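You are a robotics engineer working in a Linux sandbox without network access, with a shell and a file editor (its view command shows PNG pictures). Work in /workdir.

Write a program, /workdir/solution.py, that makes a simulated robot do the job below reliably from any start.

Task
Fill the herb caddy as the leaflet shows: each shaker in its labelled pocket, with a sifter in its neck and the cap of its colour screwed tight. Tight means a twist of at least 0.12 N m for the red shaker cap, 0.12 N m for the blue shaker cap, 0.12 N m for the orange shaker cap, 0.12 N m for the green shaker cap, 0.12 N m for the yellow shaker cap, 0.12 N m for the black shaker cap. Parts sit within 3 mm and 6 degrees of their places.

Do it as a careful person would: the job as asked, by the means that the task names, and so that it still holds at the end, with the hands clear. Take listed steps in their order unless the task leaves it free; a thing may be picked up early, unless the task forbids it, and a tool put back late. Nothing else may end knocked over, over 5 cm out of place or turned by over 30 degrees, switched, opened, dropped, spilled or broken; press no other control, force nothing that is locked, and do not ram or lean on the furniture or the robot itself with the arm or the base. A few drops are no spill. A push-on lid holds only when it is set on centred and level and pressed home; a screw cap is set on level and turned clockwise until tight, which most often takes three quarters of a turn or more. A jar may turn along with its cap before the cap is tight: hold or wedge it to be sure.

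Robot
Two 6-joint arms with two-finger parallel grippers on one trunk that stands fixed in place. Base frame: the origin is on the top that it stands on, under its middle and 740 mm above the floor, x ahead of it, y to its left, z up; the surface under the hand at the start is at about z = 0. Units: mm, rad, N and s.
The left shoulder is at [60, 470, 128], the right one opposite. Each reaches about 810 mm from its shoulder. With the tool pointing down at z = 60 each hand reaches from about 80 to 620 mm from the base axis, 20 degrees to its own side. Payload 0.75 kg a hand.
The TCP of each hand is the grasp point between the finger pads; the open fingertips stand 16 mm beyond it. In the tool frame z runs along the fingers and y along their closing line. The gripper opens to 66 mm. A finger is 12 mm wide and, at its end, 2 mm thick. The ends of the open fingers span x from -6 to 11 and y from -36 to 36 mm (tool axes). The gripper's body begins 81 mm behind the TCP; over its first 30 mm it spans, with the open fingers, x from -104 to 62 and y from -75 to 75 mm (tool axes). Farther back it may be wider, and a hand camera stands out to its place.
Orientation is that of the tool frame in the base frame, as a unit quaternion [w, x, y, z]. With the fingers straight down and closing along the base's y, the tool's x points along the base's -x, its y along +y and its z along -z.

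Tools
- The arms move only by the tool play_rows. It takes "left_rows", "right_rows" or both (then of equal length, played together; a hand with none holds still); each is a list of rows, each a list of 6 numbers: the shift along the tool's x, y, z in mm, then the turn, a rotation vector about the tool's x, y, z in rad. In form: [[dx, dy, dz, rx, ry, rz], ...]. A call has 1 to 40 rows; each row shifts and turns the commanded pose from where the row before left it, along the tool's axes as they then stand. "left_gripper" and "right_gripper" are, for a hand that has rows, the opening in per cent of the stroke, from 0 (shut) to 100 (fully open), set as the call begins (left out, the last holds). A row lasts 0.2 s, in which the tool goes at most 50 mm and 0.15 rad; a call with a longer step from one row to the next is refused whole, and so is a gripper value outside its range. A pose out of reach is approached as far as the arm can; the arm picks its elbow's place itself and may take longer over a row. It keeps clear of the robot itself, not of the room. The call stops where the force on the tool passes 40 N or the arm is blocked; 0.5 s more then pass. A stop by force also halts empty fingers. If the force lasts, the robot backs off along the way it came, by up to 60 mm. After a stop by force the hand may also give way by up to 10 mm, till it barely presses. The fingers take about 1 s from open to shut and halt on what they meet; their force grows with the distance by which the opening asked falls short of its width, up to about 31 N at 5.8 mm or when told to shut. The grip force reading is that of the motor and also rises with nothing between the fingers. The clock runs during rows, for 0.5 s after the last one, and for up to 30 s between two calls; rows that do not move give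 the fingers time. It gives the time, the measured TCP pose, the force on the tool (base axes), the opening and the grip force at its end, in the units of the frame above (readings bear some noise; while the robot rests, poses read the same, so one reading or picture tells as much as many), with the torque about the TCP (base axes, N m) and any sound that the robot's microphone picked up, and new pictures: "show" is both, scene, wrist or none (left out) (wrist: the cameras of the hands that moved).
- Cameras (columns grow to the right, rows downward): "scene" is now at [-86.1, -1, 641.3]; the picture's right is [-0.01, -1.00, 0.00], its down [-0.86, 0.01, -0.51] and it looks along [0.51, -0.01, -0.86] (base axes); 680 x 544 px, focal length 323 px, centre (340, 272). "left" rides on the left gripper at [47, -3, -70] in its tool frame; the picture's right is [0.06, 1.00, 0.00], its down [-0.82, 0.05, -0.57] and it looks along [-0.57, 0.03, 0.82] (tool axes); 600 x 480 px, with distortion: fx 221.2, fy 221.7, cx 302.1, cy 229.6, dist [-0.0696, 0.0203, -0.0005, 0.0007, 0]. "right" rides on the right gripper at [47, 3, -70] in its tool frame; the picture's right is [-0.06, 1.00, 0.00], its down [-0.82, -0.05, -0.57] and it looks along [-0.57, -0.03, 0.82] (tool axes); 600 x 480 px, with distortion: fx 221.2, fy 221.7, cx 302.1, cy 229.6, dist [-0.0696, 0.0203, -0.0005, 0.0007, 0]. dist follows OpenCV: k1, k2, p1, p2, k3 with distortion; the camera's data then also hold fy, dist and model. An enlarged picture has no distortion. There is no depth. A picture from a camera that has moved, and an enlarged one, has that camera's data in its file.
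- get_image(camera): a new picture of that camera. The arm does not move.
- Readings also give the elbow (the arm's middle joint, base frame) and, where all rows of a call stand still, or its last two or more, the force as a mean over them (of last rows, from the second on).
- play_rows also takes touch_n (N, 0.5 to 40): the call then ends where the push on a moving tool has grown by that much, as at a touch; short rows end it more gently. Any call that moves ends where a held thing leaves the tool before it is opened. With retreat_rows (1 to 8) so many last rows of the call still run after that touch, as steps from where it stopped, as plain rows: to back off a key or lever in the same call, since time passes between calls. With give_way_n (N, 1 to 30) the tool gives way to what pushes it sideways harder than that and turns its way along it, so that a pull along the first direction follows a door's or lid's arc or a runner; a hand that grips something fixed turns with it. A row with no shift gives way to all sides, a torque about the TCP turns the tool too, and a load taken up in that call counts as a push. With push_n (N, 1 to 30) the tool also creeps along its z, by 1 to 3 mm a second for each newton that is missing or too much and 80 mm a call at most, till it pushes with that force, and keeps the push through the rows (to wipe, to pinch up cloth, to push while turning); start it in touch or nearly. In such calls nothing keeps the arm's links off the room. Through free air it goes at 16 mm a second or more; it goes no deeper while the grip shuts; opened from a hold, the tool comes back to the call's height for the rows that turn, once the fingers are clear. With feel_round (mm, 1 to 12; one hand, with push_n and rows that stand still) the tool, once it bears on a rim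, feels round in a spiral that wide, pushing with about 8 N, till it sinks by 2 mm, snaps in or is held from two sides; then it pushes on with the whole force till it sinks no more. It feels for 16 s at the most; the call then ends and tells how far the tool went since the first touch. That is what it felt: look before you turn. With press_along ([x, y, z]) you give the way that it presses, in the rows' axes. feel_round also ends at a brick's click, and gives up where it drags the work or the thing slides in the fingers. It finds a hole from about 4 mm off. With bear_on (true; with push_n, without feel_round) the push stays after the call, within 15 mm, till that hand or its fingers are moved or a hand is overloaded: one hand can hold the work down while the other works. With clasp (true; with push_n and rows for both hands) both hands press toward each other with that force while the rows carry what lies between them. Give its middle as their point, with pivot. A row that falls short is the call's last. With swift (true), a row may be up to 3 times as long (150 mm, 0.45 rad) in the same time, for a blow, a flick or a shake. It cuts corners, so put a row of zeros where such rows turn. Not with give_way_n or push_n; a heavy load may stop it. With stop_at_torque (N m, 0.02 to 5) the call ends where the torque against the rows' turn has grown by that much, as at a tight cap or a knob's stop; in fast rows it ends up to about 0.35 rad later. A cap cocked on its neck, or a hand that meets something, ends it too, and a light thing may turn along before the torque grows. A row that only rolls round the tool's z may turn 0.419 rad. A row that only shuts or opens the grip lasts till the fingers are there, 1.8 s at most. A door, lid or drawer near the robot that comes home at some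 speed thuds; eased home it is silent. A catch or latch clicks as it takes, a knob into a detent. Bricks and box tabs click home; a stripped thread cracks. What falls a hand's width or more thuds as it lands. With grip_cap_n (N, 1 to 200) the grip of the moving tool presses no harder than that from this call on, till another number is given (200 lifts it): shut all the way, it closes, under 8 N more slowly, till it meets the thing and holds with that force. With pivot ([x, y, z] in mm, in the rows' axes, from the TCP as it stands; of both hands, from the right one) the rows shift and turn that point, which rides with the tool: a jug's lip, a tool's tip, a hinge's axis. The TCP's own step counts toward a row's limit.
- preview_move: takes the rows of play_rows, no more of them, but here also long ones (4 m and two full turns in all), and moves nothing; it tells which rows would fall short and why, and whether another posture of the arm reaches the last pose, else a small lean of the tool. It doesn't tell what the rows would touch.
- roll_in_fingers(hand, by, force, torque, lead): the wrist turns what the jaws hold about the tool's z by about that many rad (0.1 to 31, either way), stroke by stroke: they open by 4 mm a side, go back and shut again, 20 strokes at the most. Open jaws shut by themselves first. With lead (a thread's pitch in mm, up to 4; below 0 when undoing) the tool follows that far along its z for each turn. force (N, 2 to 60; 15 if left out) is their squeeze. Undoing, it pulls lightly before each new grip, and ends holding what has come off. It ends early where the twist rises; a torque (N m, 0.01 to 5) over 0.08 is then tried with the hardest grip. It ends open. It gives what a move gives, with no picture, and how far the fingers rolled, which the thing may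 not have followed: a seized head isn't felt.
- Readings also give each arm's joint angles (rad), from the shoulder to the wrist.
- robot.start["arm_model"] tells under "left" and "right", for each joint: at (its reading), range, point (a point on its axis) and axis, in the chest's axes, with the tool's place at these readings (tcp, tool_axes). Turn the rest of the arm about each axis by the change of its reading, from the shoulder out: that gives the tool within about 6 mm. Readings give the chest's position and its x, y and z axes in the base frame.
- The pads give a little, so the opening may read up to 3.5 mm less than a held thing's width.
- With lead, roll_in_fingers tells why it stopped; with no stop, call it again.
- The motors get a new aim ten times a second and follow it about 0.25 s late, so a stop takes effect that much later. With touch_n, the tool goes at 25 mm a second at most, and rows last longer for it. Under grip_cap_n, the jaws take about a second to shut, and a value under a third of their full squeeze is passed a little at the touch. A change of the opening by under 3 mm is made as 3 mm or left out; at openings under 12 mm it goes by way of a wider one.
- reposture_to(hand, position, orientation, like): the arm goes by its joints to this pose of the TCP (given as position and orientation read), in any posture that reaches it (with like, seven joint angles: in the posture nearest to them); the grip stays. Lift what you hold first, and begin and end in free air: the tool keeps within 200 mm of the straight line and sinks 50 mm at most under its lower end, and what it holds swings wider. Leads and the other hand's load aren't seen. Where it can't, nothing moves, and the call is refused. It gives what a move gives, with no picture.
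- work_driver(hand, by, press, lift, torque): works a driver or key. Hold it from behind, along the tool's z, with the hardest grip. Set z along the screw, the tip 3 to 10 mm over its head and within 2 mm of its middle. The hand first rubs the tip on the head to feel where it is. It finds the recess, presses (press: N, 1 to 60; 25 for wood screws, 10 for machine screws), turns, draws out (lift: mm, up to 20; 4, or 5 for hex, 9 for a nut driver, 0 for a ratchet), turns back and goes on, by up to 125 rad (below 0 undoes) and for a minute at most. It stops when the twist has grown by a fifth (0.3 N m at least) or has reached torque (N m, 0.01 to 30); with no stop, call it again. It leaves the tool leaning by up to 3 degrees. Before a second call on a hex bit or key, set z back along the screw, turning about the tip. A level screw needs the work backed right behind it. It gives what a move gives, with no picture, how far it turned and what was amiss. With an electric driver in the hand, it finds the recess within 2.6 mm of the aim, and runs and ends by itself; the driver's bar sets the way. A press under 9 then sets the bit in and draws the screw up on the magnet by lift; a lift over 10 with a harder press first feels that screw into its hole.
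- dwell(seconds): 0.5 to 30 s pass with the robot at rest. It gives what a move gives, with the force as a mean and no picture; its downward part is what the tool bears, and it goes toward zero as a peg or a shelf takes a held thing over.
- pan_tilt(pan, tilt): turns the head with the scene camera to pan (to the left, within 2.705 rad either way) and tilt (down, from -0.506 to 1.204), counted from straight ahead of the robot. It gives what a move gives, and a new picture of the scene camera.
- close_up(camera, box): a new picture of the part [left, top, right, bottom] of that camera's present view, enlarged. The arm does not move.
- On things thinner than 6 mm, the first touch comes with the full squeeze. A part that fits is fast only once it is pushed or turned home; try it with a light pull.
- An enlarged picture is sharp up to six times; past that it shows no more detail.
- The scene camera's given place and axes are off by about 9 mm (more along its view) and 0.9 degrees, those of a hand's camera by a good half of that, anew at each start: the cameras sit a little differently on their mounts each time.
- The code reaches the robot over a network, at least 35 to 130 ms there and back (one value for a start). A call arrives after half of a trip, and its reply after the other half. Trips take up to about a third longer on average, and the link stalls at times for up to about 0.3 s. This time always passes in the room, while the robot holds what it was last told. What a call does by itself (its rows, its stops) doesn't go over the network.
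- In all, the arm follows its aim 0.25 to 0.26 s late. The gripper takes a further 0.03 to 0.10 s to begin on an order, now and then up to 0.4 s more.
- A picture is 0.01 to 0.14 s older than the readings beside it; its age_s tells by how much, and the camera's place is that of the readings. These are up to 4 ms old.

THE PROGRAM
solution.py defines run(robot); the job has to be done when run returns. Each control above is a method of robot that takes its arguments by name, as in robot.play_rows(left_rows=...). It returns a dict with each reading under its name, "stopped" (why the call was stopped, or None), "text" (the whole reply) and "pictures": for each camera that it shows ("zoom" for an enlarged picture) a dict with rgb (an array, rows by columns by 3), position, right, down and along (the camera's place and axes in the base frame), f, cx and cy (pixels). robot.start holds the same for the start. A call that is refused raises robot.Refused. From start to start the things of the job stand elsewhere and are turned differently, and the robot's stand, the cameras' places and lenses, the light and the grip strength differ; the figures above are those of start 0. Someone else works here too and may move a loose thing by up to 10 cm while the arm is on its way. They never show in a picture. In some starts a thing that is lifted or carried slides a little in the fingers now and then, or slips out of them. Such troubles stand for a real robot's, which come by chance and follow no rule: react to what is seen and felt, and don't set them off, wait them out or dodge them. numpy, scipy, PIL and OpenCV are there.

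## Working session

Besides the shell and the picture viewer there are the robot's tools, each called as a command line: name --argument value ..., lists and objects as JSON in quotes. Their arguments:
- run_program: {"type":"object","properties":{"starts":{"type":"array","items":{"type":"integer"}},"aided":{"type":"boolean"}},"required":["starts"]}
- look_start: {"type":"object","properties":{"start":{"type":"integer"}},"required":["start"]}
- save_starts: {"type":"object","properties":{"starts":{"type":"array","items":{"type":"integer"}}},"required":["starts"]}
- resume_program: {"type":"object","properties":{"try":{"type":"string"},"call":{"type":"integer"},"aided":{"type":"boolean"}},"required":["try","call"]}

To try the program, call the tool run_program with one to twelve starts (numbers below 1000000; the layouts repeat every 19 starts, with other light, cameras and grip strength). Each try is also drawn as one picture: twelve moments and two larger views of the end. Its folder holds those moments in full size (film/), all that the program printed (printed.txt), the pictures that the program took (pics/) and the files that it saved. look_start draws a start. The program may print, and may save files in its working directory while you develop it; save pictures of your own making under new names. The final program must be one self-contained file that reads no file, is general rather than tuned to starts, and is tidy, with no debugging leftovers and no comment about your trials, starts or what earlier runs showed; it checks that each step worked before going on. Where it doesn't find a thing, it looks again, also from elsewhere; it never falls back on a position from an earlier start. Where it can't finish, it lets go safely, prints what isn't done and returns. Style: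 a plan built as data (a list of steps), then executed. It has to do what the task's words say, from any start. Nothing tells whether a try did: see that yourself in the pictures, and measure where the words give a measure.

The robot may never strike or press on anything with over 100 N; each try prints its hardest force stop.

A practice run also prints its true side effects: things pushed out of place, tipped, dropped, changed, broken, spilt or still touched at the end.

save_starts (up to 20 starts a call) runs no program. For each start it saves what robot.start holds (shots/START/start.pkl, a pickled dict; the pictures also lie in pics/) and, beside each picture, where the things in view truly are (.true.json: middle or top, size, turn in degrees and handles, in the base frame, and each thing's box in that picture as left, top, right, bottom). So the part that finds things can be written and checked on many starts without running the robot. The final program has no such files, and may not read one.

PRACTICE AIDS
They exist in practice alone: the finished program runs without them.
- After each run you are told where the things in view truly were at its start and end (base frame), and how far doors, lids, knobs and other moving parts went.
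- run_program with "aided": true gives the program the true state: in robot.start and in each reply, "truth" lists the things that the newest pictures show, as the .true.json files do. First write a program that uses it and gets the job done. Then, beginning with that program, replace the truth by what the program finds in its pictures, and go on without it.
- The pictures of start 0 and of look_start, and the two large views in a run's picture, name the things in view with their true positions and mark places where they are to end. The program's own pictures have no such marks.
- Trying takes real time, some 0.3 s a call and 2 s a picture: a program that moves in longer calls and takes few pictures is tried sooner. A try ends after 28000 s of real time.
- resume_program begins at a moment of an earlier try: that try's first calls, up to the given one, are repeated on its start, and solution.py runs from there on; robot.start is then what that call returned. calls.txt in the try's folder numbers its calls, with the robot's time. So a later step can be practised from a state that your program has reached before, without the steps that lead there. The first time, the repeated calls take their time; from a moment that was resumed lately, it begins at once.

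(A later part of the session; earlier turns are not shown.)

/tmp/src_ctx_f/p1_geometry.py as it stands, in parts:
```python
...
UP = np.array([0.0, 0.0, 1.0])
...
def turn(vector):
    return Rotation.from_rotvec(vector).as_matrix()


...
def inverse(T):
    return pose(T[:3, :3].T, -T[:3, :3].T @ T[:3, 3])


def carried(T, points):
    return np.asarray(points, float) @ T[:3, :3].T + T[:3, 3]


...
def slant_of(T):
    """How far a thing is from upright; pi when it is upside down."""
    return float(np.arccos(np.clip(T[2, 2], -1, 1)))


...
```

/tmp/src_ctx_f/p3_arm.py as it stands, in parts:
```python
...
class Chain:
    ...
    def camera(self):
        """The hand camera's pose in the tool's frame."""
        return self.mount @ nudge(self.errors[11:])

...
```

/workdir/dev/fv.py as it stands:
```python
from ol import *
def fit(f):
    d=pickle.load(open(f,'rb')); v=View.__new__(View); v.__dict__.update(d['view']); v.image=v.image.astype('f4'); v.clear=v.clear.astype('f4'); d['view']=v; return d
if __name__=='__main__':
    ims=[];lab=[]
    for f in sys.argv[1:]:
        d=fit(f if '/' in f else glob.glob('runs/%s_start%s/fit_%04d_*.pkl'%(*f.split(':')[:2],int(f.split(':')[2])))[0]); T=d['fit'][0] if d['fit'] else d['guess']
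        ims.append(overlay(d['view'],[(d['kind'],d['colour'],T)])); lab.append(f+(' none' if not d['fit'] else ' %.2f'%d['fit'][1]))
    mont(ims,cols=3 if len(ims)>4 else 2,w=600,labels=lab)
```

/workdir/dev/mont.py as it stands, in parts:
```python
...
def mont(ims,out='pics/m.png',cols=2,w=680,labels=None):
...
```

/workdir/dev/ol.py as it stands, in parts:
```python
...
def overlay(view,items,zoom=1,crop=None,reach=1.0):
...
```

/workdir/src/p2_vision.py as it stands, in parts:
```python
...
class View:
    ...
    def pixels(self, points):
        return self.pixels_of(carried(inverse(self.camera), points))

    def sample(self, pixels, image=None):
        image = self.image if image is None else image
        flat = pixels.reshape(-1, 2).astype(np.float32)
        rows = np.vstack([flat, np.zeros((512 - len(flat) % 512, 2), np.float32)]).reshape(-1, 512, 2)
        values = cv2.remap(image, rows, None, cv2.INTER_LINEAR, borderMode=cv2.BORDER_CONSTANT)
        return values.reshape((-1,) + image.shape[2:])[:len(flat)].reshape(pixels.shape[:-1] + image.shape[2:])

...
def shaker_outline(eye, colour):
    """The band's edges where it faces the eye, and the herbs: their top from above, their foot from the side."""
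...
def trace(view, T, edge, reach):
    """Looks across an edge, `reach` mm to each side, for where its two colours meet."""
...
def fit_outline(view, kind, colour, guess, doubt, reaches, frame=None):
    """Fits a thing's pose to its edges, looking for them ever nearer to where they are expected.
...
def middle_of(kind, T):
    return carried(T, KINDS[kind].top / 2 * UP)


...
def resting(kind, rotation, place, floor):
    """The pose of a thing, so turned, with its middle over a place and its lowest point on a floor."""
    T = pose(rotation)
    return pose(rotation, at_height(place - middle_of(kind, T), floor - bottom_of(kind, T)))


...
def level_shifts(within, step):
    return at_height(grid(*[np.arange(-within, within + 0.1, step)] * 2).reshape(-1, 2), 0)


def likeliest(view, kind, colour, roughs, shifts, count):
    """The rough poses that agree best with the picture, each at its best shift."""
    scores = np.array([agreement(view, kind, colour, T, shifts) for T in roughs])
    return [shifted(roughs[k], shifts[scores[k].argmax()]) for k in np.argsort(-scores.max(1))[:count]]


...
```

```bash
cd /workdir && cat > dev/fb.py <<'E'
from fv import *
names=sys.argv[1:]; ims=[];lab=[]; out={}
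for n in names:
    r,s,c=n.split(':'); d=fit(glob.glob('runs/%s_start%s/fit_%04d_*.pkl'%(r,s,int(c)))[0]); v=d['view']; p=middle_of('shaker',d['guess'])
    roughs=[resting('shaker',turn(y*UP)@turn([0,np.pi/2,0]),p,1) for y in np.radians(np.arange(0,360,7.5))]
    F=[fit_outline(v,'shaker',d['colour'],T,(8,8,2,.05,.05,.05),(3,2.5,2,1.5,1.2,.8)) for T in likeliest(v,'shaker',d['colour'],roughs,level_shifts(50,2),10)]
    f=max(F,key=backing); print(n,[('%.2f'%x.seen,x.count) for x in F],middle_of('shaker',f.pose),np.degrees(slant_of(f.pose)),p)
    ims.append(overlay(v,[('shaker',d['colour'],f.pose)],crop=1.3)); lab.append(n+' %.2f n%d'%f[1:3])
mont(ims,cols=3,w=660,labels=lab)
E
python3 dev/fb.py 045:139:288 045:139:306 045:139:350 045:139:406 045:139:459 045:134:519
```

```text
045:139:288 [('0.49', 42), ('0.51', 43), ('0.58', 49), ('0.46', 38), ('0.49', 40), ('0.37', 30), ('0.46', 38), ('0.33', 27), ('0.34', 28), ('0.29', 26)] [202.68 176.97  19.02] 97.22461857815802 [206.45 162.18  35.65]
045:139:306 [('0.52', 44), ('0.52', 44), ('0.51', 42), ('0.44', 36), ('0.43', 35), ('0.54', 44), ('0.34', 28), ('0.34', 39), ('0.34', 28), ('0.31', 26)] [205.87 161.25  21.2 ] 86.95788812932145 [202.36 159.45  43.46]
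045:139:350 [('0.45', 38), ('0.49', 42), ('0.47', 39), ('0.52', 43), ('0.46', 39), ('0.51', 43), ('0.26', 22), ('0.35', 30), ('0.30', 34), ('0.36', 31)] [216.39 177.85  21.52] 94.15790561573593 [207.69 155.59  57.76]
045:139:406 [('0.63', 73), ('0.62', 71), ('0.46', 51), ('0.53', 59), ('0.31', 29), ('0.31', 29), ('0.42', 48), ('0.52', 44), ('0.18', 21), ('0.33', 28)] [206.13 161.66  22.69] 89.33583512222911 [204.83 191.53  63.07]
045:139:459 [('0.63', 72), ('0.63', 73), ('0.46', 51), ('0.40', 34), ('0.24', 23), ('0.34', 29), ('0.51', 57), ('0.41', 34), ('0.30', 28), ('0.38', 44)] [206.03 161.52  22.25] 89.3867007902237 [205.07 189.91  59.94]
045:134:519 [('0.64', 61), ('0.59', 55), ('0.46', 43), ('0.39', 32), ('0.46', 38), ('0.37', 30), ('0.46', 43), ('0.32', 26), ('0.32', 26), ('0.32', 26)] [176.57  79.32  21.05] 90.56238109433713 [179.19  90.63  37.  ]
```

View /workdir/pics/m.png

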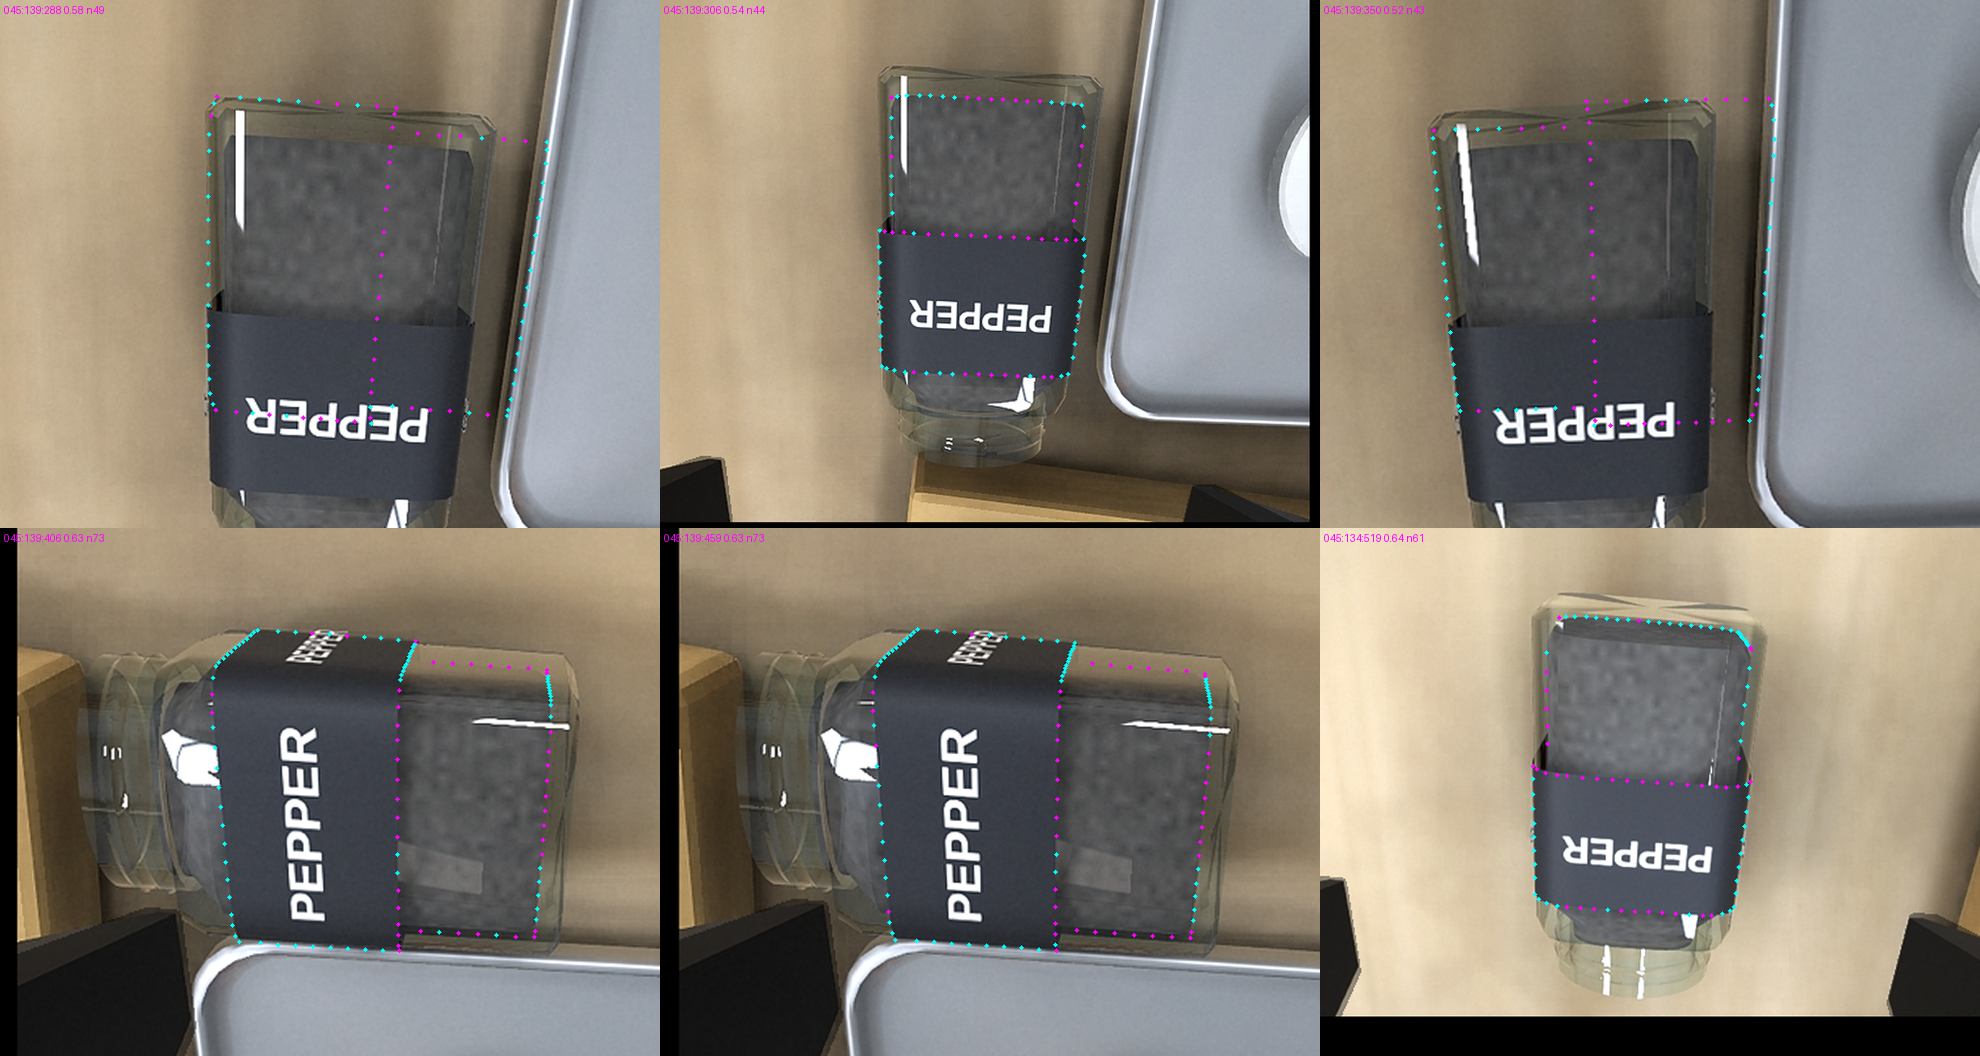

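```bash
cd /workdir && cat > dev/fc.py <<'E'
from fv import *
np.set_printoptions(precision=0)
for n in sys.argv[1:]:
    r,s,c=n.split(':'); d=fit(glob.glob('runs/%s_start%s/fit_%04d_*.pkl'%(r,s,int(c)))[0]); v=d['view']; p=middle_of('shaker',d['guess'])
    roughs=[resting('shaker',turn(y*UP)@turn([0,np.pi/2,0]),p,1) for y in np.radians(np.arange(0,360,7.5))]
    F=[fit_outline(v,'shaker',d['colour'],T,(8,8,2,.05,.05,.05),(3,2.5,2,1.5,1.2,.8)) for T in likeliest(v,'shaker',d['colour'],roughs,level_shifts(50,2),10)]
    T=max(F,key=backing).pose; print(n)
    for e in shaker_outline(carried(inverse(T),v.camera[:3,3]),'black'):
        print('  z',e.points[:,2].mean().round(),len(e.points),[np.median(v.sample(v.pixels(carried(T,e.points+k*e.out))),0) for k in(-2,-1,-.5,0,.5,1,2)], trace(v,T,e,1.)[2].mean().round(2))
E
python3 dev/fc.py 045:139:306 045:139:406 045:134:519 040:121:244 | sed 's/array(//g;s/, dtype=float32)//g;s/\.,//g'
```

```text
045:139:306
  z 39.0 8 [[41 43 48.], [40 41 44.], [42 43 45.], [75 73 68.], [85 79 68.], [84 77 66.], [80 73 63.]] 1.0
  z 39.0 8 [[53 55 61.], [48 50 55.], [51 52 54.], [107 100  91.], [153 135 113.], [153 136 114.], [158 140 115.]] 1.0
  z 26.0 18 [[61 64 72.], [61 65 72.], [61 62 68.], [57 56 57.], [65 65 65.], [71 71 72.], [80 81 79.]] 0.33
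  z 52.0 18 [[65 69 77.], [65 70 78.], [65 70 78.], [66 70 76.], [84 86 83.], [83 85 82.], [85 85 82.]] 0.56
  z 15.0 6 [[71 72 72.], [63 63 65.], [61 62 63.], [63 64 61.], [68 68 63.], [67 68 61.], [71 69 64.]] 0.17
  z 15.0 6 [[147 146 146.], [86 86 86.], [78 80 79.], [94 93 86.], [98 93 81.], [75 69 55.], [104  93  73.]] 1.0
  z 4.0 18 [[82 82 83.], [80 82 82.], [79 79 79.], [87 84 78.], [99 92 79.], [98 92 77.], [99 94 80.]] 0.61
045:139:406
  z 39.0 8 [[46 47 54.], [43 45 49.], [63 65 69.], [123 128 135.], [165 172 182.], [164 169 179.], [147 150 157.]] 1.0
  z 39.0 8 [[63 60 56.], [65 60 56.], [67 62 56.], [83 76 65.], [114 102  85.], [113 100  82.], [119 106  86.]] 0.88
  z 26.0 29 [[60 60 60.], [60 60 61.], [59 58 59.], [65 65 67.], [68 64 64.], [78 77 68.], [82 81 75.]] 0.55
  z 52.0 29 [[64 62 64.], [65 62 62.], [62 62 62.], [83 82 81.], [102 100  97.], [100 105  95.], [113 110  99.]] 0.93
  z 15.0 6 [[73 74 74.], [66 67 68.], [45 47 47.], [47 47 47.], [53 54 48.], [87 85 73.], [82 72 58.]] 1.0
  z 15.0 6 [[110  96  78.], [134 117  94.], [138 121  95.], [144 127 101.], [147 130 102.], [149 131 103.], [154 136 107.]] 0.0
  z 4.0 29 [[84 82 81.], [82 82 81.], [80 80 77.], [94 88 77.], [102  99  82.], [107  98  82.], [108 101  83.]] 0.59
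045:134:519
  z 39.0 8 [[54 56 64.], [52 52 57.], [56 55 56.], [106 100  90.], [166 156 137.], [155 141 123.], [162 148 124.]] 1.0
  z 39.0 8 [[65 68 77.], [60 63 69.], [62 62 64.], [121 113 101.], [196 182 158.], [190 176 153.], [199 185 158.]] 1.0
  z 26.0 19 [[78 83 94.], [78 83 93.], [77 82 93.], [79 83 91.], [82 82 82.], [87 88 77.], [ 97 100  97.]] 0.11
  z 52.0 19 [[79 84 96.], [79 84 96.], [79 84 94.], [87 89 92.], [ 92  95 100.], [100 102 105.], [133 132 112.]] 0.68
  z 15.0 6 [[91 93 95.], [88 89 91.], [85 85 86.], [93 94 89.], [105 105  94.], [104 103  92.], [122 114  94.]] 0.83
  z 15.0 6 [[102 102 103.], [106 107 107.], [105 103 103.], [118 114 103.], [111 108  91.], [102  96  79.], [130 120  98.]] 0.33
  z 4.0 30 [[86 87 87.], [84 84 84.], [83 83 81.], [113 111 101.], [151 145 121.], [166 159 132.], [188 173 144.]] 0.97
040:121:244
  z 39.0 8 [[54 53 59.], [51 51 55.], [52 51 54.], [59 55 54.], [99 88 79.], [114  97  82.], [117  98  79.]] 1.0
  z 39.0 8 [[46 45 51.], [45 45 48.], [54 51 51.], [128 114 100.], [126 111  93.], [124 109  90.], [125 109  90.]] 1.0
  z 26.0 18 [[57 57 63.], [59 58 62.], [62 62 65.], [66 66 69.], [72 71 74.], [76 74 78.], [84 82 85.]] 0.61
  z 52.0 18 [[56 56 65.], [56 56 64.], [56 58 66.], [74 72 69.], [99 93 80.], [105  96  81.], [101  91  78.]] 1.0
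  z 15.0 6 [[94 92 94.], [93 90 93.], [113 112 117.], [89 88 91.], [88 86 88.], [93 90 93.], [78 72 66.]] 0.67
  z 15.0 6 [[81 79 82.], [77 75 75.], [68 66 63.], [68 66 62.], [83 80 75.], [91 85 76.], [124 110  92.]] 0.67
  z 4.0 30 [[83 82 85.], [84 84 88.], [81 81 85.], [82 83 87.], [91 95 97.], [84 85 91.], [ 89  94 101.]] 0.77
```

```bash
cd /workdir && wc -l src/*.py && cat src/p1_geometry.py
```

```text
   148 src/p1_geometry.py
   596 src/p2_vision.py
   357 src/p3_arm.py
   325 src/p4_bench.py
   255 src/p5_work.py
   343 src/p6_job.py
  2024 total
"""Fills the herb caddy as its leaflet shows: shakers, then sifters, then caps.

Lengths are in mm and angles in rad.  A pose is a 4 x 4 matrix.  The world frame is the
base frame as the scene camera sees it; both arms are calibrated to it on the caddy's labels.
"""
import copy
from collections import deque, namedtuple
from contextlib import suppress

import cv2
import numpy as np
from scipy.optimize import least_squares
from scipy.spatial.transform import Rotation

# ------------------------------------------------------------------ the things

# The leaflet's view from above: each pocket's middle in the caddy's frame.
POCKETS = {"green": (-76, 48), "red": (0, 48), "orange": (76, 48),
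           "yellow": (-76, -34), "black": (0, -34), "blue": (76, -34)}
CADDY_HALF, CADDY_TOP, POCKET_FLOOR = np.array([120.0, 85.0]), 34.0, 12.0
LABEL_HALF, LABEL_SHIFT = np.array([28.0, 8.0]), np.array([0.0, -37.6])
SHAKER_HALF, SHAKER_TOP, SHAKER_CORNER, BAND = 21.15, 74.0, 7.2, (26.4, 52.4)
HERB_HALF, HERB_CORNER, HERB_FOOT, HERB_TOP = 18.6, 7.5, 4.5, 55.4
SIFTER_RADIUS, SIFTER_TOP, SIFTER_BEVEL = 17.8, 14.0, 1.1
HOLE_RADIUS, HOLE_RING, PLATE, PLUG_RADIUS, PLUG_BORE, PLUG_TOP = 2.0, 8.43, 2.0, 14.0, 12.4, 6.0
CAP_RADIUS, CAP_BORE, CAP_TOP, CAP_BEVEL, THREAD_PITCH = 21.9, 19.5, 22.4, 1.5, 4.0
# How high a sifter's foot stands in its shaker, which is also where a cap meets the thread; and a tight cap's.
NECK, SCREWED_DOWN = 68.0, 63.0


class Trouble(Exception):
    """A step cannot be finished."""


# ------------------------------------------------------------------ geometry

UP = np.array([0.0, 0.0, 1.0])
DOWN = np.diag([-1.0, 1.0, -1.0])


def turn(vector):
    return Rotation.from_rotvec(vector).as_matrix()


def turn_of(rotation):
    return Rotation.from_matrix(rotation).as_rotvec()


def pose(rotation=None, place=(0, 0, 0)):
    T = np.eye(4)
    if rotation is not None:
        T[:3, :3] = rotation
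    T[:3, 3] = place
    return T


def inverse(T):
    return pose(T[:3, :3].T, -T[:3, :3].T @ T[:3, 3])


def carried(T, points):
    return np.asarray(points, float) @ T[:3, :3].T + T[:3, 3]


def nudge(step):
    """The pose given by a shift and a rotation vector."""
    return pose(turn(step[3:]), step[:3])


def nudge_of(T):
    return np.r_[T[:3, 3], turn_of(T[:3, :3])]


def shifted(T, by):
    return pose(None, by) @ T


def raised(T, z):
    """The same pose, at this height at least."""
    return shifted(T, max(z - T[2, 3], 0) * UP)


def way_between(T, target):
    """The shift and the turn, in world axes, that lead from one pose to another."""
    return np.r_[target[:3, 3] - T[:3, 3], turn_of(target[:3, :3] @ T[:3, :3].T)]


def standing(place, yaw=0.0):
    """The pose of an upright thing whose foot is at this place."""
    return pose(turn(yaw * UP), place)


def pointing_down(place, yaw):
    """A vertical tool pose; its camera looks along the heading yaw."""
    return pose(turn(yaw * UP) @ DOWN, place)


def yaw_of(T):
    """The heading of a thing, or of a tool that points down."""
    return float(np.arctan2(-T[0, 1], T[1, 1]))


def tilt_of(T):
    return float(np.arccos(np.clip(abs(T[2, 2]), 0, 1)))


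def slant_of(T):
    """How far a thing is from upright; pi when it is upside down."""
    return float(np.arccos(np.clip(T[2, 2], -1, 1)))


def about(point, rotation):
    """The motion that turns things round a point."""
    return pose(rotation, point - rotation @ point)


def wrapped(angle, period=2 * np.pi):
    return (angle + period / 2) % period - period / 2


def heading(angle):
    """Level unit vectors for one angle or for many."""
    angle = np.asarray(angle, float)
    return np.stack([np.cos(angle), np.sin(angle), 0 * angle], -1)


def bearing(vector):
    return float(np.arctan2(vector[1], vector[0]))


def apart(a, b):
    """The level distance between places."""
    return np.linalg.norm(np.asarray(a)[..., :2] - np.asarray(b)[..., :2], axis=-1)


def at_height(flat, z):
    flat = np.asarray(flat, float)[..., :2]
    return np.concatenate([flat, np.full(flat.shape[:-1] + (1,), z)], -1)


def grid(xs, ys):
    return np.stack(np.meshgrid(xs, ys, indexing="ij"), -1).astype(float)


def ramp(value, low, high):
    return np.clip((value - low) / (high - low), 0, 1)
```

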